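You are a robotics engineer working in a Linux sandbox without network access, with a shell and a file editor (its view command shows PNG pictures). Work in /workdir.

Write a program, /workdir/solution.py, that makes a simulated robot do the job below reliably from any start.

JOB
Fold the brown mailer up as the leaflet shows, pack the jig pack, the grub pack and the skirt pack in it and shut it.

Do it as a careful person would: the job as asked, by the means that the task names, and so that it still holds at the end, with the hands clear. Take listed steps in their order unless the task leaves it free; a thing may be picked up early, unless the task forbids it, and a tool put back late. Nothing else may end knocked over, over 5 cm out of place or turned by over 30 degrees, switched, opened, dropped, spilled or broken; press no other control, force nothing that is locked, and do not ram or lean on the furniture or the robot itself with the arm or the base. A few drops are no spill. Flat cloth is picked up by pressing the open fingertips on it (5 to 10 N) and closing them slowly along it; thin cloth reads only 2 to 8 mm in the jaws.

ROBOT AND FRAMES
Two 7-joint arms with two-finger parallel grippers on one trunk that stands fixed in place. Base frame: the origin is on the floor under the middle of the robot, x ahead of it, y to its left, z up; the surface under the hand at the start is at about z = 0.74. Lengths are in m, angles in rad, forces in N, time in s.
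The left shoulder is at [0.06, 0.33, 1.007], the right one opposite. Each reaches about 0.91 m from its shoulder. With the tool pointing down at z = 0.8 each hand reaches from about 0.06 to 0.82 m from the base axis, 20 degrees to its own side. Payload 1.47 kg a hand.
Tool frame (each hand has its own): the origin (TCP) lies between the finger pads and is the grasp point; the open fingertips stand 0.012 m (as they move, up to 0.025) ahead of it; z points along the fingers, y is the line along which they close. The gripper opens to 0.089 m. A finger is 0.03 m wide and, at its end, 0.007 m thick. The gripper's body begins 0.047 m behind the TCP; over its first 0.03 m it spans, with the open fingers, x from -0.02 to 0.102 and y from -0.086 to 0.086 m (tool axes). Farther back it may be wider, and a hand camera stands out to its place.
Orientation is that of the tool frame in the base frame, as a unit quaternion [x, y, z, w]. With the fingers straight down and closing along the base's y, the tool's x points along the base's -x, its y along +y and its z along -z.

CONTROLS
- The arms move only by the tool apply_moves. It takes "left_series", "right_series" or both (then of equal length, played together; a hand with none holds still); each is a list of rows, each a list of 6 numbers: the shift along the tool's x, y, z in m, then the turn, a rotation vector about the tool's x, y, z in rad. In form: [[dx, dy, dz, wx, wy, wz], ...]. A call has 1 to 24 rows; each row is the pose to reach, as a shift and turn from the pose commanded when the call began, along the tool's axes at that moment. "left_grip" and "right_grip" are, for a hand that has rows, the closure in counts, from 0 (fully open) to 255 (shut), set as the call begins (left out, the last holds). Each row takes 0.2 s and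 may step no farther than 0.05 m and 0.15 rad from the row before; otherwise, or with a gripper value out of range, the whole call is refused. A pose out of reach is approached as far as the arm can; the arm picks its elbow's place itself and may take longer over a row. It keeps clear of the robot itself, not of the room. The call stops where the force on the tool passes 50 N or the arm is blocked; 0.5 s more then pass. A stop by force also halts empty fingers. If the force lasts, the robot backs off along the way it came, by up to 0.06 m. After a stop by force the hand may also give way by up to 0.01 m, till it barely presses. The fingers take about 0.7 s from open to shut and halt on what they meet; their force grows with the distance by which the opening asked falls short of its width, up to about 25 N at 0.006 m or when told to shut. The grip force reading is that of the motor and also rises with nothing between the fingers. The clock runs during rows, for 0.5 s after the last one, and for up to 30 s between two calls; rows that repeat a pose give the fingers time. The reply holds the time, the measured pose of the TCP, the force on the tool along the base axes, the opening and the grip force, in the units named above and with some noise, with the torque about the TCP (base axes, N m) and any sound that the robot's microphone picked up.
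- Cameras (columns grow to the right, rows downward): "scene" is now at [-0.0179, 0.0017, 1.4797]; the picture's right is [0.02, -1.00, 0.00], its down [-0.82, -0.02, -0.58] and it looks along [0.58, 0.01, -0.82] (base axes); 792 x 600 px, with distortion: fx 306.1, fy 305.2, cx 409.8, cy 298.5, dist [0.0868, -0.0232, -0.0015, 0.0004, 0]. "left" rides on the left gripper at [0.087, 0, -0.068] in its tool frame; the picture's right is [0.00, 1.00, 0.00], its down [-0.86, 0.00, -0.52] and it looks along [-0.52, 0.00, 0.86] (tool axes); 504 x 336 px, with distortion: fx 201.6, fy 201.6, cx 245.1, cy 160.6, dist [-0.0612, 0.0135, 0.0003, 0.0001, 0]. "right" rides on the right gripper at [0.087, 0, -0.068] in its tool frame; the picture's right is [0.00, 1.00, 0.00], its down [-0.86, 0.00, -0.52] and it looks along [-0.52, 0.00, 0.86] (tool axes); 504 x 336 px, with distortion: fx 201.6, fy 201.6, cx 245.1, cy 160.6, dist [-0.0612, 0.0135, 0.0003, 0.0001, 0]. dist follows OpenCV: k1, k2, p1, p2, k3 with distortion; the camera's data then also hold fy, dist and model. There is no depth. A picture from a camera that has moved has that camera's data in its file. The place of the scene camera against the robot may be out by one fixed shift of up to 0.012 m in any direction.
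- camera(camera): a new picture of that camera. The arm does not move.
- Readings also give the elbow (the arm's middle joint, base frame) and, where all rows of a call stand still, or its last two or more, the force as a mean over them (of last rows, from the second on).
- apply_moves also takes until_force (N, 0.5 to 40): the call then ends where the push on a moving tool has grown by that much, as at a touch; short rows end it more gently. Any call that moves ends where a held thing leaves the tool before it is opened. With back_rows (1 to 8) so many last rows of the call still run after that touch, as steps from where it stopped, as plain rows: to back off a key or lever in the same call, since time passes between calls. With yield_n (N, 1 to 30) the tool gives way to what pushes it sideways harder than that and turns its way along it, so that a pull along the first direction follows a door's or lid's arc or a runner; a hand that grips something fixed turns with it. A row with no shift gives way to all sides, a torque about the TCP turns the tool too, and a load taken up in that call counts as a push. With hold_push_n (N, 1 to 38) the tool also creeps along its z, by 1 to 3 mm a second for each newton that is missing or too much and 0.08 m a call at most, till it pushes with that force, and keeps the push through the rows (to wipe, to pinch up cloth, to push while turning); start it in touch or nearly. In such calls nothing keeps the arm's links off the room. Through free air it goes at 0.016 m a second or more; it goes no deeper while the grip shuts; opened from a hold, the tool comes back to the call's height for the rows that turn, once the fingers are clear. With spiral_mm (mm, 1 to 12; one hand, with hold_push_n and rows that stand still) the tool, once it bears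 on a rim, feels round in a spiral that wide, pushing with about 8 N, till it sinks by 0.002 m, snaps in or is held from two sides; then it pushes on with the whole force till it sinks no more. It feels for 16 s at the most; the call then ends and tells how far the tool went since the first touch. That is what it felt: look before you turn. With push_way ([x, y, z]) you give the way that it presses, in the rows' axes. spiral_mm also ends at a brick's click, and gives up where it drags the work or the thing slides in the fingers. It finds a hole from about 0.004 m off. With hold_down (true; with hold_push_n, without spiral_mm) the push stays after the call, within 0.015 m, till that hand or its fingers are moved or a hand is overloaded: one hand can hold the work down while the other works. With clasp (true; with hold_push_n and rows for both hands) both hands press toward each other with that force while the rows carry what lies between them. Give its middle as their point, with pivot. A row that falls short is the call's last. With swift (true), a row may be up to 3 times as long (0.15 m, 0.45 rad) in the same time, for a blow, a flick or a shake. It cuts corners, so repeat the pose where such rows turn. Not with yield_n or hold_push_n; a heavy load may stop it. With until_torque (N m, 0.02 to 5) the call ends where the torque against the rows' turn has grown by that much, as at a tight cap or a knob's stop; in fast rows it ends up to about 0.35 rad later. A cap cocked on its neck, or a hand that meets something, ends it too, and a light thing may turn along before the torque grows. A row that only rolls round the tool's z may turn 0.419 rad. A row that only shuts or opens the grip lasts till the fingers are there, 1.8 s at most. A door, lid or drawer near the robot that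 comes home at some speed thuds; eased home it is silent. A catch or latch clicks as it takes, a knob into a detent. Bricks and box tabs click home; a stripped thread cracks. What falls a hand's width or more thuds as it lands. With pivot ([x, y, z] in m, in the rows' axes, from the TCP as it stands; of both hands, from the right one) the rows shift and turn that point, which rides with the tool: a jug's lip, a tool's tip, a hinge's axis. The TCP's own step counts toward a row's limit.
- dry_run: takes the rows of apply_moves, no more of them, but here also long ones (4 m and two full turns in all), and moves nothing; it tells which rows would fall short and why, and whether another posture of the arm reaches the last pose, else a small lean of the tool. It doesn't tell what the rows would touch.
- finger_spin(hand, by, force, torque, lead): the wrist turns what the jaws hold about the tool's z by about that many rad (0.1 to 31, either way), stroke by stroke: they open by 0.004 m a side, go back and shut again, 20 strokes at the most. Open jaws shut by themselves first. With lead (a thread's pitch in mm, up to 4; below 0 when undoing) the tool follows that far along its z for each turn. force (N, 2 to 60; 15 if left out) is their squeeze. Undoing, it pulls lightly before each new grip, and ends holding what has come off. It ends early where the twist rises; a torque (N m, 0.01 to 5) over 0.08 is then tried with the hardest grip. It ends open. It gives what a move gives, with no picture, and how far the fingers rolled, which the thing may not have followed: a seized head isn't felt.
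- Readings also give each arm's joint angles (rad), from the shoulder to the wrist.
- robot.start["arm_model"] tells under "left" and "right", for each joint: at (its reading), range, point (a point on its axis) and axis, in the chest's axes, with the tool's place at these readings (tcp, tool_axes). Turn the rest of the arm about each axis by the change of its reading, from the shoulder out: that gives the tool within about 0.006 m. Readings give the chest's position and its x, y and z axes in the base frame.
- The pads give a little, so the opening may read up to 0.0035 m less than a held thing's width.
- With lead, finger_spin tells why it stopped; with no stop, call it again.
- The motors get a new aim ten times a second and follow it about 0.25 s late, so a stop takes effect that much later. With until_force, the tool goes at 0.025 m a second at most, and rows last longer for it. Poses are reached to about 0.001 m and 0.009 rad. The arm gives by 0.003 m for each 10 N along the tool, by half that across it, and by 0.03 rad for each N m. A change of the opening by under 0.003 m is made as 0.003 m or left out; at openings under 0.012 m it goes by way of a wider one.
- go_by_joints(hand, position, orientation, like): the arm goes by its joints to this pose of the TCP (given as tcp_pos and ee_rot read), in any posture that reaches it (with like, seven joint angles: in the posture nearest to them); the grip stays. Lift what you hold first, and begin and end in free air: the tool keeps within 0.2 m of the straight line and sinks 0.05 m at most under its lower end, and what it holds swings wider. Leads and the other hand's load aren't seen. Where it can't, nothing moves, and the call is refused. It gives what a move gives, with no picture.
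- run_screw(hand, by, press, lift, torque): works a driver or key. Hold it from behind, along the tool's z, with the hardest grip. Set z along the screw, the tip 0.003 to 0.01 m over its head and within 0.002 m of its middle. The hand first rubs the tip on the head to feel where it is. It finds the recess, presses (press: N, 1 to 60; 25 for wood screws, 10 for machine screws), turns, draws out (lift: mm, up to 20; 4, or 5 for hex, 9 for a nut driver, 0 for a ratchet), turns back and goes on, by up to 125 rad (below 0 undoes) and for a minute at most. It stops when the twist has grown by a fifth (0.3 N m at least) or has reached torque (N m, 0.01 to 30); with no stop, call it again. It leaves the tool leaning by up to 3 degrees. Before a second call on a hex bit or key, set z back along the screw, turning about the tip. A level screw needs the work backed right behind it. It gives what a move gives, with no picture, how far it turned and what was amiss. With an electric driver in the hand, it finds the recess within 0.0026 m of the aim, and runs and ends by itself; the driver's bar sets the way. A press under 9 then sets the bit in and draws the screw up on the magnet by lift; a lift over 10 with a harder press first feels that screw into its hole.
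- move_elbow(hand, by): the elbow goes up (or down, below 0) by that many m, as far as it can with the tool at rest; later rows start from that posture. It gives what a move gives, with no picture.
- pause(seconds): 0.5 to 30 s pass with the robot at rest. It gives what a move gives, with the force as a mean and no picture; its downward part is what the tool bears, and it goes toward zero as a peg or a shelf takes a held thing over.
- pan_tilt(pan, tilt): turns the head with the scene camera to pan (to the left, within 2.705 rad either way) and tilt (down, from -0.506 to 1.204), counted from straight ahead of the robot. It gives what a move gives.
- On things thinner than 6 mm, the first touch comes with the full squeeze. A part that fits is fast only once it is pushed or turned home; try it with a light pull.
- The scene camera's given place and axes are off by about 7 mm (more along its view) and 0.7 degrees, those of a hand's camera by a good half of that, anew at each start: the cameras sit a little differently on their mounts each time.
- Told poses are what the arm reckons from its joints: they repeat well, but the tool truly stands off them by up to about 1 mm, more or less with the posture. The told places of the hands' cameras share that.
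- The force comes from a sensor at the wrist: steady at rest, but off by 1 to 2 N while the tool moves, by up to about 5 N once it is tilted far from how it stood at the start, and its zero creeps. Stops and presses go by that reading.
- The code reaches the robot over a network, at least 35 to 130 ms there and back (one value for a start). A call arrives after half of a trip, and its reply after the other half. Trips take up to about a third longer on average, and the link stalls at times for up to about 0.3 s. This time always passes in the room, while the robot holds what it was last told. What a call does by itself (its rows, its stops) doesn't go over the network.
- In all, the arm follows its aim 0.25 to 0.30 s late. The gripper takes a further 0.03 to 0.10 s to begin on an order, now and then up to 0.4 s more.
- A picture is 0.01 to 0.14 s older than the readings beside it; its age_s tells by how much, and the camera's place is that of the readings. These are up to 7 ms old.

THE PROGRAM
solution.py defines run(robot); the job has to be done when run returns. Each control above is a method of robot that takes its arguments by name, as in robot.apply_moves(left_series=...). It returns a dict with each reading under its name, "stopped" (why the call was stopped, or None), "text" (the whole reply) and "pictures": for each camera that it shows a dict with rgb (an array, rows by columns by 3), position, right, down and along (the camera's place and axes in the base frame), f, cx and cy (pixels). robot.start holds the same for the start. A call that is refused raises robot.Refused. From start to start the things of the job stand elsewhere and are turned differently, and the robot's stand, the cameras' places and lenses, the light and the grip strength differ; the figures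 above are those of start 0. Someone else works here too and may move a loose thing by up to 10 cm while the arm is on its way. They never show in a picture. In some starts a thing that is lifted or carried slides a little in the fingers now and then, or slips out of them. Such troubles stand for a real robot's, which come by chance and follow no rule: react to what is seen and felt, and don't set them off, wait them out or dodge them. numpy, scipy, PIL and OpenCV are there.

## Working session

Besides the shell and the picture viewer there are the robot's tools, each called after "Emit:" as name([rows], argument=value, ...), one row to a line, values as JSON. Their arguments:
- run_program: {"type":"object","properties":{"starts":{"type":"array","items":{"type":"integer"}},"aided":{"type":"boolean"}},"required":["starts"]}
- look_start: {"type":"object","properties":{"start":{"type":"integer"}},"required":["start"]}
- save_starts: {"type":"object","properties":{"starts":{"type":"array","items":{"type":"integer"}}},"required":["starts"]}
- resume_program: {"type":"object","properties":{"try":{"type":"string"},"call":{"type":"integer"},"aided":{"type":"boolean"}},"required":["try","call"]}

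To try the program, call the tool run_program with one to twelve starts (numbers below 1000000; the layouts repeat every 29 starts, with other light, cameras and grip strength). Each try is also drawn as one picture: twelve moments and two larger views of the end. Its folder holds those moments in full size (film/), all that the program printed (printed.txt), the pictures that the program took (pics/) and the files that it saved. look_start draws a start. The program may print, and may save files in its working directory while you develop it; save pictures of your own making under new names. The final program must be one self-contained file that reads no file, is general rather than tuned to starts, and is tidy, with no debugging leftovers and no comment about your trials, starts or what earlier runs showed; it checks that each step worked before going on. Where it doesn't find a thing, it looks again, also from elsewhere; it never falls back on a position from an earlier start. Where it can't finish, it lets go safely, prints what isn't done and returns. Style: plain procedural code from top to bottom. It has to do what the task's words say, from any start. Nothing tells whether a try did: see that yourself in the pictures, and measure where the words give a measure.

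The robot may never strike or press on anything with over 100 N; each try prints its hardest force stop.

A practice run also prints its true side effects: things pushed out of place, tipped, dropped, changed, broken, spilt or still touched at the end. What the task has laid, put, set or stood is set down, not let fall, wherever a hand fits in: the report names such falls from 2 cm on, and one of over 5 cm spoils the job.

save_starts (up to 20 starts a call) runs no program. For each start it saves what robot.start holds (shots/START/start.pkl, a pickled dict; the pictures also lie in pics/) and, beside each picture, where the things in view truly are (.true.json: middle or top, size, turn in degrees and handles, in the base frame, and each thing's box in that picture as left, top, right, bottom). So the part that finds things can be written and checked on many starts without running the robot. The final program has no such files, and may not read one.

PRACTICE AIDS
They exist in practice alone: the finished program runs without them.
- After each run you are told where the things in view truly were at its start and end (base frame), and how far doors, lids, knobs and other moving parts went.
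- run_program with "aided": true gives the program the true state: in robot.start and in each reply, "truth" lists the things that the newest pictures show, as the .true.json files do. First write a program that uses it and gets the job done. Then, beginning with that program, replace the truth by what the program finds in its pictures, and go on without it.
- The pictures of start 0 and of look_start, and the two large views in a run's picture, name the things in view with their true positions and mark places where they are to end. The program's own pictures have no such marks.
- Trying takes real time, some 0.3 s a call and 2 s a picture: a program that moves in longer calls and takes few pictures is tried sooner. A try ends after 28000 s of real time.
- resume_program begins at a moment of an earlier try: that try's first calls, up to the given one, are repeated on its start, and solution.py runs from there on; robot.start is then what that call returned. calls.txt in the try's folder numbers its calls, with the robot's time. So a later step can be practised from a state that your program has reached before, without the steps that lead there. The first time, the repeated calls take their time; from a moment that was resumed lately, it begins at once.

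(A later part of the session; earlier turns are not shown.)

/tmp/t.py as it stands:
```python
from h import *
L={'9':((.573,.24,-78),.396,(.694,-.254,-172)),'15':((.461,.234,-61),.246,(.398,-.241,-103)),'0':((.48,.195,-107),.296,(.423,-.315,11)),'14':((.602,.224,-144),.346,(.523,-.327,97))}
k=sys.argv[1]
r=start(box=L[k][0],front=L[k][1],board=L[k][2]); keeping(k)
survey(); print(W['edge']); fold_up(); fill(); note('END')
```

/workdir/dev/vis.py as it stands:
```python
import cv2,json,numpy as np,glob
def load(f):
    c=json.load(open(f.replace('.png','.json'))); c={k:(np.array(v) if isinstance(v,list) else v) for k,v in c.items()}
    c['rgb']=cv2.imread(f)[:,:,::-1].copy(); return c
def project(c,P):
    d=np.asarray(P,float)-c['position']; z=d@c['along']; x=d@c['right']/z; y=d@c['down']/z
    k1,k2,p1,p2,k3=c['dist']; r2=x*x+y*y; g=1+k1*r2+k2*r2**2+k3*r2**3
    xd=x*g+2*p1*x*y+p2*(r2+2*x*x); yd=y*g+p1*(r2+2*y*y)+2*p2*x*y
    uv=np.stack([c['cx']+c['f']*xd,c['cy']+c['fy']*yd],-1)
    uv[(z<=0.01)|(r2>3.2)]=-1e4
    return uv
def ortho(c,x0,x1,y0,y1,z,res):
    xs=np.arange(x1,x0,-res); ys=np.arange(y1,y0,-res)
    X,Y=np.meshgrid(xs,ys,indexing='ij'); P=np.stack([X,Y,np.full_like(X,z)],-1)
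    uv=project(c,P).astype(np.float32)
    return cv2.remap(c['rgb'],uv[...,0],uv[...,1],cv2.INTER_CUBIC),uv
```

```bash
cd /workdir/dev; cat vision.py
```

```text
EAR = np.array([(3, 0), (71, 0), (68, 38), (55, 63), (6, 63), (3, 60)]) / 1000
WING = np.array([(3, 0), (4.5, 11), (9, 21), (15.5, 31), (25, 41), (38, 51), (57, 63.5), (100, 63.5), (122.5, 0)]) / 1000
FLAP = np.array([(0, -92.5), (46, -92.5), (60, -86), (66, -72), (66, 72), (60, 86), (46, 92.5), (0, 92.5)]) / 1000


def oblong(u0, u1, v0, v1):
    return np.array([(u0, v0), (u1, v0), (u1, v1), (u0, v1)])


def blank():
    """The panels as (parent, point of the hinge, its axis, outline); u points to the lid and v to the left."""
    panels = {'floor': (None, (0, 0), (0, 0, 1), oblong(-0.0665, 0.0665, -0.108, 0.108)),
              'front': ('floor', (-0.0665, 0), (0, 1, 0), oblong(-0.0735, 0, -0.105, 0.105)),
              'back': ('floor', (0.0665, 0), (0, -1, 0), oblong(0, 0.0725, -0.105, 0.105)),
              'lid': ('back', (0.0725, 0), (0, -1, 0), oblong(0, 0.130, -0.097, 0.097)),
              'flap': ('lid', (0.130, 0), (0, -1, 0), FLAP)}
    for s, side in HAND.items():
        panels[side + ' front ear'] = ('front', (0, 0.105 * s), (s, 0, 0), EAR * (-1, s))
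        panels[side + ' back ear'] = ('back', (0, 0.105 * s), (s, 0, 0), EAR * (1, s))
        panels[side + ' wing'] = ('lid', (0, 0.097 * s), (s, 0, 0), WING * (1, s))
        panels[side + ' wall'] = ('floor', (0, 0.108 * s), (s, 0, 0), oblong(-0.068, 0.068, 0, 0.073 * s))
        panels[side + ' top'] = (side + ' wall', (0, 0.073 * s), (s, 0, 0), oblong(-0.061, 0.061, 0, 0.007 * s))
        panels[side + ' inner'] = (side + ' top', (0, 0.007 * s), (s, 0, 0), oblong(-0.061, 0.061, 0, 0.072 * s))
    return panels


def rim(outline):
    """Points round an outline, each with its outward direction; corners have none."""
    points = []
    for a, b in zip(outline, np.roll(outline, -1, axis=0)):
        out = unit((b - a)[::-1] * (1, -1))
        out *= np.sign(out @ (a - outline.mean(0)))
        n = int(np.linalg.norm(b - a) / 0.007)
        points += [[(*a, 0), (0, 0, 0)]] + [[(*(a + (b - a) * (k + 0.5) / n), 0), (*out, 0)] for k in range(n)]
    return np.array(points, float)


PANELS = blank()
RIMS = {name: rim(panel[3]) for name, panel in PANELS.items()}
ENDS = np.cumsum([len(points) for points in RIMS.values()])[:-1]


def shape(box, folds):
    """Rim points of the mailer in the base frame, with their outward directions and their panels' normals."""
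    placed, parts = {None: (turn(UP, box[2]), np.array([box[0], box[1], W['table'] + 0.0015]))}, []
    for name, (parent, point, axis, _) in PANELS.items():
        R, p = placed[parent]
        R, p = placed[name] = R @ cv2.Rodrigues(np.radians(folds.get(name, 0.0)) * np.array(axis, float))[0], p + R[:, :2] @ point
        points = RIMS[name] @ R.T
        parts.append((points[:, 0] + p, points[:, 1], np.tile(R[:, 2], (len(points), 1))))
    return [np.vstack(part) for part in zip(*parts)]


def view_of(name, picture):
    """A picture freed of distortion and colour cast, with its pixels sorted into card and table."""
    K = np.array([[picture['f'], 0, picture['cx']], [0, picture['fy'], picture['cy']], [0, 0, 1.0]])
    rgb = cv2.undistort(np.asarray(picture['rgb'], np.float32), K, np.array(picture['dist'], float)) + 1
    smooth = cv2.GaussianBlur(rgb, (0, 0), 0.8)
    if name not in W['tint']:
        red, green, blue = smooth.reshape(-1, 3).T
        greenish = smooth.reshape(-1, 3)[(green ** 2 > 1.27 * red * blue) & (green > 1.04 * red) & (green > 25)]
        if len(greenish) < 3000:
            return None
        W['tint'][name] = np.median(greenish / greenish[:, 1:2], axis=0) / (0.79, 1, 0.86)
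    rgb, smooth = rgb / W['tint'][name].astype(np.float32), smooth / W['tint'][name].astype(np.float32)
    red, green, blue = smooth.transpose(2, 0, 1)
    return dict(name=name, K=K, rgb=rgb, smooth=smooth, position=np.array(picture['position'], float),
                axes=np.array([picture['right'], picture['down'], picture['along']], float),
                card=(red > 1.1 * green) & (red < 1.55 * green) & (blue < 0.83 * green) & (red > 14),
                table=(red < 0.89 * green) & (blue < 0.96 * green) & (blue > 0.68 * green) & (green > 14))


def project(view, points, mounts=None):
    """Pixels and depths of points, with the camera's mounting error taken out."""
    error = (mounts or W['mounts'])[view['name']]
    local = ((points - view['position']) @ view['axes'].T - error[:3]) @ cv2.Rodrigues(error[3:])[0]
    depth = local[..., 2]
    return (local / np.maximum(depth, 0.005)[..., None]) @ view['K'][:2].T, depth


def sample(image, pixels):
    pixels = pixels.astype(np.float32)
    return cv2.remap(image.astype(np.float32), pixels[..., 0], pixels[..., 1], cv2.INTER_LINEAR)


def silhouette(view, points, normals):
    mask = np.zeros(view['card'].shape, np.uint8)
    pixels, depth = project(view, np.stack([points + 0.0015 * normals, points - 0.0015 * normals], axis=1))
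    for panel, ahead in zip(np.split(pixels, ENDS), np.split(depth > 0.02, ENDS)):
        if ahead.sum() > 2:
            cv2.fillConvexPoly(mask, cv2.convexHull((panel[ahead] * 8).round().astype(np.int32)), 1, shift=3)
    return mask > 0


def overlap(views, box, folds):
    """Areas of card and of table that the mailer would cover in the views, in this state."""
    points, _, normals = shape(box, folds)
    areas = np.zeros(2)
    for view in views:
        mask = silhouette(view, points, normals)
        pixel = np.linalg.norm(view['position'] - spot(1, 0.04 * UP)) / view['K'][0, 0]
        areas += [pixel ** 2 * np.count_nonzero(mask & view[kind]) for kind in ('card', 'table')]
    return areas


def match(views, box, folds):
    return overlap(views, box, folds) @ (1, -1)


def climb(views, box, folds):
    """Shift and turn the pose for as long as the mailer's silhouette matches clearly better."""
    best = match(views, box, folds)
    for step in (0.04, 0.02, 0.01):
        while True:
            score, pose = max((match(views, box + nudge, folds), tuple(box + nudge))
                              for nudge in np.vstack([np.eye(3), -np.eye(3)]) * step * (1, 1, 300))
            if score < best + 0.01 * abs(best) + 1e-5:
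                break
            best, box = score, np.array(pose)
    return box


def find_edges(view, points, outward, normals, reach):
    """Where the picture shows the step from card to table near each point of the mailer's silhouette."""
    pixels, depth = project(view, points)
    along = project(view, points + 0.001 * np.cross(normals, outward))[0] - pixels
    across = along[:, ::-1] * (1, -1) / np.maximum(np.linalg.norm(along, axis=1), 1e-9)[:, None]
    across *= np.sign(np.sum(across * (project(view, points + 0.001 * outward)[0] - pixels), axis=1))[:, None]
    face = 0.0015 * np.sign(np.sum(across * (project(view, points + 0.001 * normals)[0] - pixels), axis=1))
    pixels = project(view, points + face[:, None] * normals)[0]
    steps = np.arange(-reach - 3, reach + 3.1, 0.5)
    lines = pixels[:, None] + steps[:, None] * across[:, None]
    covered = sample(silhouette(view, points, normals), pixels[:, None] + np.array([[2.0], [3.0], [4.5]]) * across[:, None])
    card, table = sample(view['card'], lines) > 0.5, sample(view['table'], lines) > 0.5
    step = card[:, :-12] & card[:, 1:-11] & table[:, 11:-1] & table[:, 12:]
    step[:, 1:-1] &= step[:, 2:] | step[:, :-2]
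    use = np.flatnonzero((depth > 0.05) & (np.linalg.norm(along, axis=1) > 0.1) & (covered.max(1) < 0.5) & step.any(1))
    first = np.argmin(np.where(step[use], np.abs(steps[6:-6]), np.inf), axis=1)
    offset, warmth = steps[6 + first], view['rgb'][..., 0] - 0.79 * view['rgb'][..., 1]
    for _ in range(2 if len(use) else 0):
        window = offset[:, None] + np.arange(-3.25, 3.3, 0.5)
        profile = sample(warmth, pixels[use, None] + window[..., None] * across[use, None])
        inside, outside = profile[:, :3].mean(1, keepdims=True), profile[:, -3:].mean(1, keepdims=True)
        offset += 0.5 * np.clip((profile - outside) / np.maximum(inside - outside, 2), 0, 1)[:, 3:-3].sum(1) - 2
    return use, face[use, None], across[use], pixels[use] + offset[:, None] * across[use]


def fit(views, box, folds, loose, cameras=(), reaches=(12, 8, 5, 3, 3)):
    """Fit the pose, the loose folds (name: spread in degrees) and the named cameras' mounts to the edges."""
    def unpack(x):
        mounts = {**W['mounts'], **dict(zip(cameras, x[3 + len(loose):].reshape(-1, 6)))}
        return x[:3], {**folds, **dict(zip(loose, x[3:]))}, mounts

    def misses(x):
        pose, angles, mounts = unpack(x)
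        points, _, normals = shape(pose, angles)
        return np.concatenate([np.sum(across * (project(view, points[use] + face * normals[use], mounts)[0] - found), axis=1)
                               for view, (use, face, across, found) in zip(views, edges)])

    guess = np.r_[box, [folds.get(name, 0.0) for name in loose], np.zeros(6 * len(cameras))]
    spread = np.r_[0.02, 0.02, 10, list(loose.values()), np.tile([0.003] * 3 + [0.004] * 3, len(cameras))]
    x = np.r_[guess[:3 + len(loose)], np.ravel([W['mounts'][name] for name in cameras])]
    for reach in reaches:
        edges = [find_edges(view, *shape(*unpack(x)[:2]), reach) for view in views]
        miss = misses(x)
        J = np.column_stack([(misses(x + 0.01 * nudge) - miss) / 0.01 for nudge in np.diag(spread)])
        change = np.zeros(len(x))
        for _ in range(6):
            weight = 1 / (1 + ((miss + J @ change) / (0.25 * reach)) ** 2) / (0.3 * reach) ** 2
            change = np.linalg.solve(J.T * weight @ J + np.eye(len(x)), (guess - x) / spread - J.T @ (weight * miss))
        x = x + change * spread
        W['mounts'] = unpack(x)[2]
    return *unpack(x)[:2], misses(x)


def from_above(view, kind, xs, ys, z):
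    """One layer of a view, laid out on a level plane."""
    pixels, depth = project(view, np.stack(np.broadcast_arrays(xs[:, None], ys, z), axis=-1))
    pixels[depth < 0.05] = -9
    return sample(view[kind], pixels)


def search_blank(views):
    """Rough pose of the flat blank anywhere on the table."""
    cell, half = 0.006, 60
    xs, ys = np.arange(-0.1, 1.2, cell), np.arange(-0.7, 1.0, cell)
    votes = sum(from_above(view, 'card', xs, ys, W['table']) - from_above(view, 'table', xs, ys, W['table']) for view in views)
    best = (-np.inf, None)
    for yaw in range(-180, 180, 4):
        stencil = np.zeros((2 * half + 1, 2 * half + 1), np.uint8)
        for panel in np.split(shape((0, 0, yaw), {})[0], ENDS):
            cv2.fillConvexPoly(stencil, cv2.convexHull((panel[:, 1::-1] / cell + half).round().astype(np.int32)), 1)
        stencil = 1.5 * stencil - 0.5 * cv2.dilate(stencil, np.ones((7, 7), np.uint8))
        score = cv2.filter2D(np.clip(votes, -1, 1), -1, stencil.astype(np.float32), borderType=cv2.BORDER_CONSTANT)
        i, j = np.unravel_index(score.argmax(), score.shape)
        best = max(best, (score[i, j], (xs[i], ys[j], yaw)))
    return np.array(best[1])


def table_edge(views):
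    """x of the table's front edge, as seen from above by the hand cameras."""
    xs, ys, found = np.arange(0.12, 0.6, 0.001), np.arange(-0.1, 0.5, 0.01), []
    for view in views:
        rgb, green = (from_above(view, kind, xs, ys, W['table']) for kind in ('rgb', 'table'))
        card = from_above(view, 'card', xs, ys, W['table'])
        for k in range(len(ys)):
            i = np.argmax(np.convolve(green[:, k] > 0.5, np.ones(25), 'valid') == 25)
            if i > 20 and rgb[i - 20, k].min() > 8 and green[:i - 8, k].max() < 0.5 and card[i - 20:i, k].max() < 0.5:
                share = rgb[i - 10:i + 11, k] @ (-1, 1, 0)
                share = np.clip((share - share[:3].mean()) / max(share[-3:].mean() - share[:3].mean(), 1), 0, 1)
                found.append(xs[i + 10] + 0.0005 - 0.001 * share.sum())
    return np.median(found) if len(found) > 15 else None


def snapshots(names=('scene', 'left', 'right')):
    wait(0.5)
    views = [view_of(name, W['robot'].camera(camera=name)['pictures'][name]) for name in names]
    return [view for view in views if view]


def well_seen(views, box, folds, miss):
    card, table = overlap(views, box, folds)
    note('fit', len(miss), np.count_nonzero(np.abs(miss) < 1), round(table / max(card, 1e-9), 3))
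    return table < 0.06 * card and np.count_nonzero(np.abs(miss) < 1) > max(50, 0.55 * len(miss))


def look(doubtful=()):
    """Measure the mailer's pose and folds; the doubtful ones may stand at any angle."""
    W['views'] = views = snapshots()
    folds = dict(W['folds'])
    box = climb(views, W['box'], folds)
    for name in 2 * list(doubtful):
        score, angle = max((match(views, box, {**folds, name: a}), a) for a in range(-10, 131, 10))
        if score > 1.015 * match(views, box, folds):
            folds[name] = angle
            box = climb(views, box, folds)
    loose = {name: 8 if name in doubtful else 3 for name in PANELS if name not in W['fixed']}
    box, folds, miss = fit(views, box, folds, loose)
    if not well_seen(views, box, folds, miss):
        raise Setback('the mailer could not be made out')
    W['box'], W['folds'] = box, folds
    seen()


def check_unmoved():
    views = snapshots()
    box = climb(views, W['box'], W['folds'])
    note('unmoved', box - W['box'])
    if match(views, box, W['folds']) > 1.05 * match(views, W['box'], W['folds']):
        raise Setback('the mailer has moved')


def in_box(point):
    return turn(UP, -W['box'][2]) @ (point - spot(1, np.zeros(3)))


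def pack_blobs(view, height):
    """Oblongs of a pack's size and colour as (misfit, middle, direction of the long side, is on the bare table)."""
    cell = 0.0015
    xs, ys = np.arange(0.15, 0.95, cell), np.arange(-0.6, 0.6, cell)
    mask = (from_above(view, 'pack', xs, ys, W['table'] + height) > 0.5).astype(np.uint8)
    mask = cv2.morphologyEx(mask, cv2.MORPH_CLOSE, cv2.getStructuringElement(cv2.MORPH_ELLIPSE, (9, 9)))
    for contour in cv2.findContours(mask, cv2.RETR_EXTERNAL, cv2.CHAIN_APPROX_SIMPLE)[0]:
        corners = cv2.boxPoints(cv2.minAreaRect(contour))[:, ::-1] * cell + (xs[0], ys[0])
        short, long = sorted(np.diff(corners[:3], axis=0), key=np.linalg.norm)
        size = np.array([np.linalg.norm(long), np.linalg.norm(short)])
        if np.all((size > (0.075, 0.034)) & (size < (0.122, 0.072))) and cv2.contourArea(cv2.convexHull(contour)) * cell ** 2 > 0.8 * size.prod():
            middle = np.r_[corners.mean(0), W['table'] + height]
            beside = [middle + np.r_[0.034 * side * unit(short) + k * long, 0] for side in (1, -1) for k in (-0.3, 0, 0.3)]
            bare = sample(view['table'], project(view, np.array([beside]))[0]).mean() > 0.6
            yield np.abs(size - (0.095, 0.046)).sum(), middle, np.degrees(np.arctan2(long[1], long[0])), bare


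def find_pack(views, name):
    """Middle and direction of a pack that lies on the order board, on the table or in the mailer; None if unseen."""
    found, (points, _, normals) = [], shape(W['box'], W['folds'])
    for view in views:
        red, green, blue = view['smooth'].transpose(2, 0, 1)
        mailer = silhouette(view, points, normals)
        colour = {'jig': (red > np.where(mailer, 1.58, 1.43) * green) & (blue < 0.54 * green) & (red > 0.5 * np.median(green)),
                  'grub': (red < 0.78 * green) & (blue < 0.68 * green),
                  'skirt': (red < 0.82 * green) & (blue > 1.33 * green)}[name]
        view['pack'] = colour & (red + green + blue > 30)
        for height in (0.008, 0.011, 0.020):
            for misfit, middle, yaw, bare in pack_blobs(view, height):
                inside = np.all(np.abs(in_box(middle)[:2]) < (0.066, 0.1))
                hidden = not inside and sample(mailer, project(view, middle[None, None])[0]).item() > 0.5
                if height == (0.011 if inside else 0.008 if bare else 0.020) and not hidden:
                    found.append((misfit + 0.02 * np.linalg.norm(view['position'] - middle), middle, yaw))
    return min(found, key=lambda entry: entry[0])[1:] if found else None
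```

```bash
cd /workdir; ls runs | tail -20; tail -5 runs/049_start0/log.txt; grep -n "^29[0-4] " runs/049_start0/calls.txt; cat dev/vh.py; cat /tmp/r.sh; ls /tmp/*.py
```

```text
047_start3
047_start6
048_start0
048_start14
048_start15
048_start2
048_start5
048_start9
049_start0
049_start11
049_start14
049_start15
049_start18
049_start2
049_start5
049_start9
050_start2
051_start0
052_start2
053_start2
523.6 #338 TROUBLE the jig pack was not found elbowR[ 0.18 -0.17  1.23]
534.2 #346 fit 676 598 0.004 elbowR[ 0.12 -0.3   1.3 ]
534.2 #346 seen [1.7, 0.8, 0.1]  
534.2 #346 NOT DONE pack the jig pack 
real 1265 s
290:290 462.6 s camera
291:291 462.8 s camera
292:292 462.9 s camera
293:293 468.6 s go_by_joints
294:294 469.7 s pause
import sys,glob,json,time,os; sys.path.insert(0,'/workdir/dev')
import vis
for f in ('motion','vision'): exec(compile(open('/workdir/dev/%s.py'%f).read(),f,'exec'))
np.set_printoptions(precision=4,suppress=True,linewidth=220)
def reset(): W.update(table=0.74,tint={},mounts={n:np.zeros(6) for n in('scene','left','right')})
def V(f): v=view_of(f.split('_')[-1][:-4],vis.load(f)); v and v.update(file=f); return v
def truth0(n): return {x['name']:x for x in json.load(open(f'/workdir/shots/{n}/pics/000_scene.true.json'))['things']}
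def draw(view,box,folds,scale=2,crop=True):
    im=cv2.resize(np.clip(255*(view['rgb'][:,:,::-1]/255)**0.7,0,255).astype(np.uint8),None,fx=scale,fy=scale,interpolation=cv2.INTER_CUBIC)
    S=shape(box,folds); px,d=project(view,S[0])
    for p in px[d>0.02]: cv2.circle(im,tuple(((p+0.5)*scale).astype(int)),1,(255,255,0),-1)
    for p in find_edges(view,*S,3)[3]: cv2.circle(im,tuple(((p+0.5)*scale).astype(int)),1,(0,0,255),-1)
    if view['name']=='scene':
        c=np.clip(project(view,np.r_[box[:2],0.8])[0],(126,84),(792-126,600-84)); im=cv2.resize(im[int((c[1]-84)*scale):int((c[1]+84)*scale),int((c[0]-126)*scale):int((c[0]+126)*scale)],(round(504*scale),round(336*scale)))
    return im
def show(ims,cols=3):
    ims=ims+[ims[0]*0]*(-len(ims)%cols); cv2.imwrite('/tmp/s.png',np.vstack([np.hstack(ims[i:i+cols]) for i in range(0,len(ims),cols)]))
def pics(run):
    """call number -> picture file"""
    calls=[int(l.split()[0]) for l in open(f'/workdir/runs/{run}/calls.txt') if l.split()[-1]=='camera']
    fs=sorted(f for f in glob.glob(f'/workdir/runs/{run}/pics/*.png') if not os.path.basename(f).startswith('000'))
    assert len(fs)==len(calls),(len(fs),len(calls))
    return dict(zip(calls,fs))
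def arrays(x):
    if isinstance(x,tuple) and len(x)==2 and isinstance(x[0],str) and x[0]=='ARR': return np.array(x[1])
    if isinstance(x,dict): return {k:arrays(v) for k,v in x.items()}
    if isinstance(x,(list,tuple)): return type(x)(arrays(v) for v in x)
    return x
def state(run,call):
    W.update(arrays(eval([l for l in open(f'/workdir/runs/{run}/state.txt') if int(l.split()[0])<=call][-1].split(' ',1)[1])))
def calls_of(run,text): return [int(l.split('#')[1].split()[0]) for l in open(f'/workdir/runs/{run}/log.txt') if text in l]
def note(*a): pass
def seen(): pass
cd /workdir/dev; PYTHONPATH=$PYTHONPATH:. python "${1:-/tmp/t.py}" "${@:2}"
/tmp/flt.py
/tmp/fr.py
/tmp/ik.py
/tmp/l.py
/tmp/o.py
/tmp/t.py
/tmp/t2.py
/tmp/v.py
```

```bash
cd /workdir/runs; cat 053_start2/log.txt | cut -c1-230; grep -h -E " (press|closed|squeeze|unloaded|opened) |NOTE" 049_start0/log.txt 049_start5/log.txt 049_start9/log.txt 049_start14/log.txt | cut -c1-160
```

```text
480.3 #327 resumed elbowL[0.06 0.38 1.3 ] elbowR[ 0.13 -0.12  1.21]
481.4 #328 start [-0.8  2.4 -0.8] err [-0.5  0.5 -0.2] 0.3 0.0104 0.2 [('RWT', 69.2), ('RIW', 109.8), ('ROW', 89.9), ('FW', 84.1), ('BW', 91.1)] bro(0.46,0.23,0.742,28,0) jig(0.603,-0.318,0.76,94,0) gru(0.523,-0.327,0.76,97,0) ski
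482.9 #329 squeeze [-1.4  2.  -0.5] err [ 0.2  0.5 -0.4] 0.3 0.0091 25.1 [('RWT', 69.4), ('RIW', 110.6), ('ROW', 90.0), ('FW', 84.1), ('BW', 91.1)] 
484.5 #330 press [-4.4 -1.5 12.7] err [0.8 0.8 9.6] 0.5 0.0097 25.2 [('RWT', 69.4), ('RIW', 110.7), ('ROW', 90.0), ('FW', 84.1), ('BW', 91.1)] bro(0.46,0.231,0.741,28,0) RIW=111
485.7 #331 lean 2 [-4.7 -1.2 11.9] err [0.1 2.2 9.5] 1.2 0.0097 24.5 [('RWT', 69.7), ('RIW', 110.3), ('ROW', 90.0), ('FW', 84.1), ('BW', 91.1)] 
486.9 #332 lean 4 [-4.4  0.9 10.5] err [0.  3.8 9.2] 2.1 0.0101 25.3 [('RWT', 71.0), ('RIW', 109.1), ('ROW', 90.3), ('FW', 84.1), ('BW', 91.1)] bro(0.461,0.231,0.741,28,0) RIW=109 RWT=71
488.1 #333 lean 0 [-3.7 -1.5 12.7] err [1.3 1.2 9.1] 0.5 0.0097 24.8 [('RWT', 71.2), ('RIW', 108.9), ('ROW', 90.0), ('FW', 84.1), ('BW', 91.0)] 
489.2 #334 lean -2 [-4.1 -2.3 13. ] err [ 2.  -0.1  9. ] 1.1 0.0097 25.2 [('RWT', 71.1), ('RIW', 108.9), ('ROW', 89.9), ('FW', 84.1), ('BW', 91.1)] bro(0.461,0.231,0.742,28,0)
490.4 #335 lean -4 [-4.  -2.6 13. ] err [ 2.7 -1.3  8.8] 1.8 0.0108 25.2 [('RWT', 71.1), ('RIW', 108.9), ('ROW', 89.9), ('FW', 84.1), ('BW', 91.1)] 
491.6 #336 lean 0 [-4.1 -1.5 12.3] err [1.4 1.5 8.7] 0.5 0.0097 24.8 [('RWT', 73.8), ('RIW', 106.3), ('ROW', 89.9), ('FW', 84.1), ('BW', 91.1)] bro(0.461,0.231,0.741,28,0) RIW=106 RWT=74
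493.1 #337 up [-0.8  2.2 -0.6] err [-0.3  0.3 -0.8] 0.4 0.0097 24.9 [('RWT', 73.9), ('RIW', 106.2), ('ROW', 89.9), ('FW', 84.1), ('BW', 91.0)] bro(0.46,0.23,0.742,28,0)
494.5 #338 open [-0.4  1.5 -0.6] err [-0.1 -0.   0. ] 0.2 0.0304 0.1 [('RWT', 75.6), ('RIW', 103.7), ('ROW', 89.8), ('FW', 84.1), ('BW', 91.0)] bro(0.459,0.23,0.741,28,0) RIW=104 RWT=76
495.9 #339 low [-0.2  1.7 -0.3] err [-0.3 -0.1  0.3] 0.2 0.0304 0.1 [('RWT', 75.9), ('RIW', 103.4), ('ROW', 89.8), ('FW', 84.1), ('BW', 91.0)] bro(0.459,0.231,0.742,28,0)
497.6 #340 squeeze [-0.5  2.  -0.5] err [-0.7  0.2  0.3] 0.1 0.0097 24.5 [('RWT', 76.6), ('RIW', 103.6), ('ROW', 89.8), ('FW', 84.1), ('BW', 91.0)] bro(0.459,0.23,0.742,28,0) RWT=77
499.0 #341 closed [-0.4  1.9 -0.9] err [-0.7  0.3  0.4] 0.2 0.0097 1.0 [('RWT', 77.3), ('RIW', 102.9), ('ROW', 89.8), ('FW', 84.1), ('BW', 91.0)] 
   NOTE #342 heard : click, click
500.4 #342 press [-2.5  0.9  7.5] err [0.7 0.9 5.8] 0.5 0.0097 1.3 [('RWT', 80.2), ('RIW', 100.1), ('ROW', 89.8), ('FW', 87.7), ('BW', 91.0)] bro(0.46,0.23,0.741,28,0) RIW=100 RWT=80 FW=88
real 74 s
367.0 #231 squeeze [-1.2  0.3  5.2] err [ 1.  -0.8  3.5] 0.2 0.0096 bro(0.461,0.23,0.741,28,0) RIW=109 RWT=71 BW=90 lid=1
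369.4 #233 closed [-0.3 -0.2  0.9] err [ 0.  -0.3 -0.5] 0.1 0.0104 bro(0.46,0.23,0.741,28,0) RIW=100 RWT=79
   NOTE #234 heard : click, click
371.0 #234 press [-2.  -1.5  5.4] err [ 0.2 -0.2  3.3] 0.1 0.0104 RIW=98 RWT=81 FW=88
372.5 #235 unloaded [-0.39 -0.09 -0.34] err [ 0.2 -0.  -0.5] 0.1 0.0104 bro(0.46,0.23,0.742,28,0)
373.9 #236 opened [-0.25 -0.34  0.06] err [ 0.2 -0.1 -0.4] 0.1 0.0304 
435.4 #276 squeeze [-0.3 -0.6  9.4] err [1.  0.4 3.4] 0.4 0.0096 bro(0.459,0.149,0.741,0,0) LWT=71 LIW=109
437.7 #278 closed [0.36 0.66 0.57] err [-0.1  0.   0.1] 0.2 0.0104 bro(0.459,0.149,0.742,0,0) LWT=80 LIW=100
   NOTE #279 heard : click, click
439.4 #279 press [-1.  -1.1  9.9] err [ 0.4 -0.2  2.5] 0.3 0.0104 bro(0.459,0.149,0.741,0,0) LWT=81 LIW=98
441.0 #280 unloaded [0.18 0.48 0.16] err [ 0.2  0.1 -0.4] 0.2 0.0104 bro(0.459,0.149,0.742,0,0)
442.4 #281 opened [0.19 0.06 0.38] err [ 0.2  0.1 -0.3] 0.2 0.0304 bro(0.458,0.149,0.742,0,0)
363.6 #232 squeeze [-0.5 -1.   4.7] err [ 1.4 -0.9  3.2] 0.2 0.0092 bro(0.432,0.231,0.741,28,0) RIW=110 RWT=71 BW=91 FW=84
366.0 #234 closed [ 0.7 -0.9 -0.6] err [ 0.2 -0.3 -0.3] 0.3 0.0104 bro(0.431,0.231,0.742,28,0) RIW=100 RWT=79
   NOTE #235 heard : click, click
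367.6 #235 press [-0.2 -2.4  4.1] err [ 0.4 -0.2  2.7] 0.3 0.0108 bro(0.431,0.231,0.741,28,0) RIW=99 RWT=80 FW=88 lid=0
369.0 #236 unloaded [ 0.6 -1.1 -1.8] err [ 0.4 -0.5 -0.4] 0.2 0.0104 bro(0.431,0.231,0.742,28,0)
370.4 #237 opened [ 0.3 -0.3 -1.1] err [ 0.3 -0.   0. ] 0.2 0.0304 
431.6 #277 squeeze [-1.3 -6.1  7.5] err [ 1.1 -3.9  2.4] 1.4 0.0204 LIW=87 LWT=81
436.2 #280 closed [-0.16 -0.54 -0.12] err [ 0.1 -0.7  0.1] 0.2 0.0104 bro(0.432,0.149,0.741,0,0) LIW=100 LWT=79
   NOTE #281 heard : click, click
437.8 #281 press [-1.9 -0.5 10. ] err [ 0.4 -0.7  2.4] 0.2 0.0104 LIW=98 LWT=81
439.3 #282 unloaded [-0.44  0.07  0.21] err [-0.  -0.5  0.3] 0.2 0.0104 bro(0.432,0.149,0.742,0,0)
441.5 #283 opened [-0.35 -0.02  0.1 ] err [0.1 0.3 0.1] 0.2 0.0304 bro(0.431,0.149,0.742,0,0)
   NOTE #328 right hand out of reach, approached as far as the arm can : row 8 (row 8: joint 7 at its end (1 is at the shoulder); short by 0.003 m and 0.105 rad
   NOTE #330 right hand out of reach, approached as far as the arm can : row 3 (row 3: joint 7 at its end (1 is at the shoulder); short by 0.013 m and 0.0 rad)
421.2 #275 squeeze [-2.2  1.6  4.5] err [0.2 1.3 3.1] 0.2 0.0097 bro(0.499,0.231,0.741,28,0) RIW=110 RWT=70 BW=91 LLW=0 lid=0
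423.4 #277 closed [-0.85  0.81  0.26] err [-0.3  0.4 -0.2] 0.2 0.0105 bro(0.498,0.23,0.742,28,0) RIW=101 RWT=79
   NOTE #278 heard : click, click
425.0 #278 press [-2.1 -0.5  4.4] err [0.2 0.3 2.2] 0.2 0.0105 bro(0.498,0.23,0.741,28,0) FW=88 RIW=98 RWT=83
426.4 #279 unloaded [-1.4  1.4 -0.6] err [0.  0.1 0.1] 0.2 0.0109 bro(0.499,0.229,0.742,28,0)
428.0 #280 opened [-0.9  0.   0.1] err [ 0.  -0.   0.1] 0.2 0.0308 bro(0.498,0.229,0.742,28,0)
489.6 #319 squeeze [-0.5  0.1  8.1] err [1.4 1.6 3.6] 0.3 0.0094 bro(0.503,0.15,0.742,0,0) LFE=90 LWT=70 LIW=110
   NOTE #321 heard : click, click
491.9 #321 closed [0.7 1.1 0.8] err [ 0.7  0.9 -0.2] 0.3 0.0109 bro(0.502,0.15,0.741,0,0) LWT=80 LIW=99
493.5 #322 press [-2.   2.3 10.2] err [0.6 0.6 2.8] 0.3 0.0109 bro(0.503,0.149,0.741,0,0)
494.9 #323 unloaded [ 0.9  2.6 -1.4] err [ 0.   0.8 -1.4] 0.2 0.0109 bro(0.503,0.149,0.742,0,0) LWT=81 LIW=98
496.3 #324 opened [ 0.49  0.32 -0.29] err [ 0.7 -0.3  0.9] 0.3 0.0296 bro(0.502,0.15,0.742,0,0)
   NOTE #336 right hand out of reach, approached as far as the arm can : row 12 (row 12: joint 7 at its end (1 is at the shoulder); short by 0.016 m and 0.122 r
   NOTE #337 right hand out of reach, approached as far as the arm can : row 2 (row 2: joint 7 at its end (1 is at the shoulder); short by 0.004 m and 0.122 rad
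393.5 #254 squeeze [-0.3  1.5  4.2] err [0.5 0.6 3.4] 0.4 0.0097 bro(0.46,0.232,0.742,28,0) FW=85 RWT=70 RIW=110 BW=91
395.8 #256 closed [-0.3  1.9 -0.7] err [0.  0.2 0.2] 0.3 0.0104 bro(0.46,0.232,0.741,28,0) RWT=78 RIW=101 lid=0
   NOTE #257 heard : click, click
397.4 #257 press [-2.1  0.1  5. ] err [-0.1  0.4  2.7] 0.3 0.0104 FW=88 RWT=82 RIW=98
398.8 #258 unloaded [-0.6  1.4 -1.4] err [-0.2  0.1 -0.3] 0.1 0.0104 bro(0.459,0.231,0.742,28,0)
400.2 #259 opened [-0.3  1.5 -0.7] err [-0.2  0.1 -0.2] 0.1 0.0304 
459.5 #298 squeeze [-1.6 -0.3  7.2] err [ 1.2 -1.6  4.6] 0.5 0.0176 bro(0.46,0.15,0.741,0,0) LFE=90 LWT=76 LIW=95
464.4 #301 closed [ 0.72  0.75 -0.27] err [0.7 1.5 2.1] 0.4 0.0097 bro(0.459,0.15,0.742,0,0) LWT=79 LIW=101
   NOTE #302 heard : click, click
466.0 #302 press [1.  3.5 3.4] err [1.3 0.3 2.1] 0.4 0.0099 LWT=83 LIW=97
467.4 #303 unloaded [ 2.4  3.7 -3.4] err [-0.2  1.1 -0.5] 0.5 0.0099 bro(0.459,0.151,0.744,0,1) FW=91
468.8 #304 opened [ 0.73  0.23 -0.62] err [ 1.1 -0.7  1.5] 0.4 0.03 bro(0.459,0.151,0.742,0,0) FW=90
   NOTE #319 stopped : stopped in row 5 (right hand): the arm was blocked (forearm on something outside); the commanded pose is now the measured one
   NOTE #319 stops so far : 1
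   NOTE #319 stopped in row 5 (right hand) : the arm was blocked (forearm on something outside); the commanded pose is now the measured one
   NOTE #320 stops so far : 1
   NOTE #321 stops so far : 1
   NOTE #322 stops so far : 1
   NOTE #323 stops so far : 1
   NOTE #324 stops so far : 1
   NOTE #325 stops so far : 1
   NOTE #329 stops so far : 1
   NOTE #330 stops so far : 1
   NOTE #333 stops so far : 1
   NOTE #334 stops so far : 1
   NOTE #336 stopped : stopped in row 5 (right hand): the arm was blocked (forearm on something outside); the commanded pose is now the measured one
   NOTE #336 stops so far : 2
   NOTE #336 stopped in row 5 (right hand) : the arm was blocked (forearm on something outside); the commanded pose is now the measured one
   NOTE #337 stops so far : 2
   NOTE #338 stops so far : 2
   NOTE #339 stops so far : 2
   NOTE #340 stops so far : 2
   NOTE #341 stops so far : 2
   NOTE #342 stops so far : 2
```

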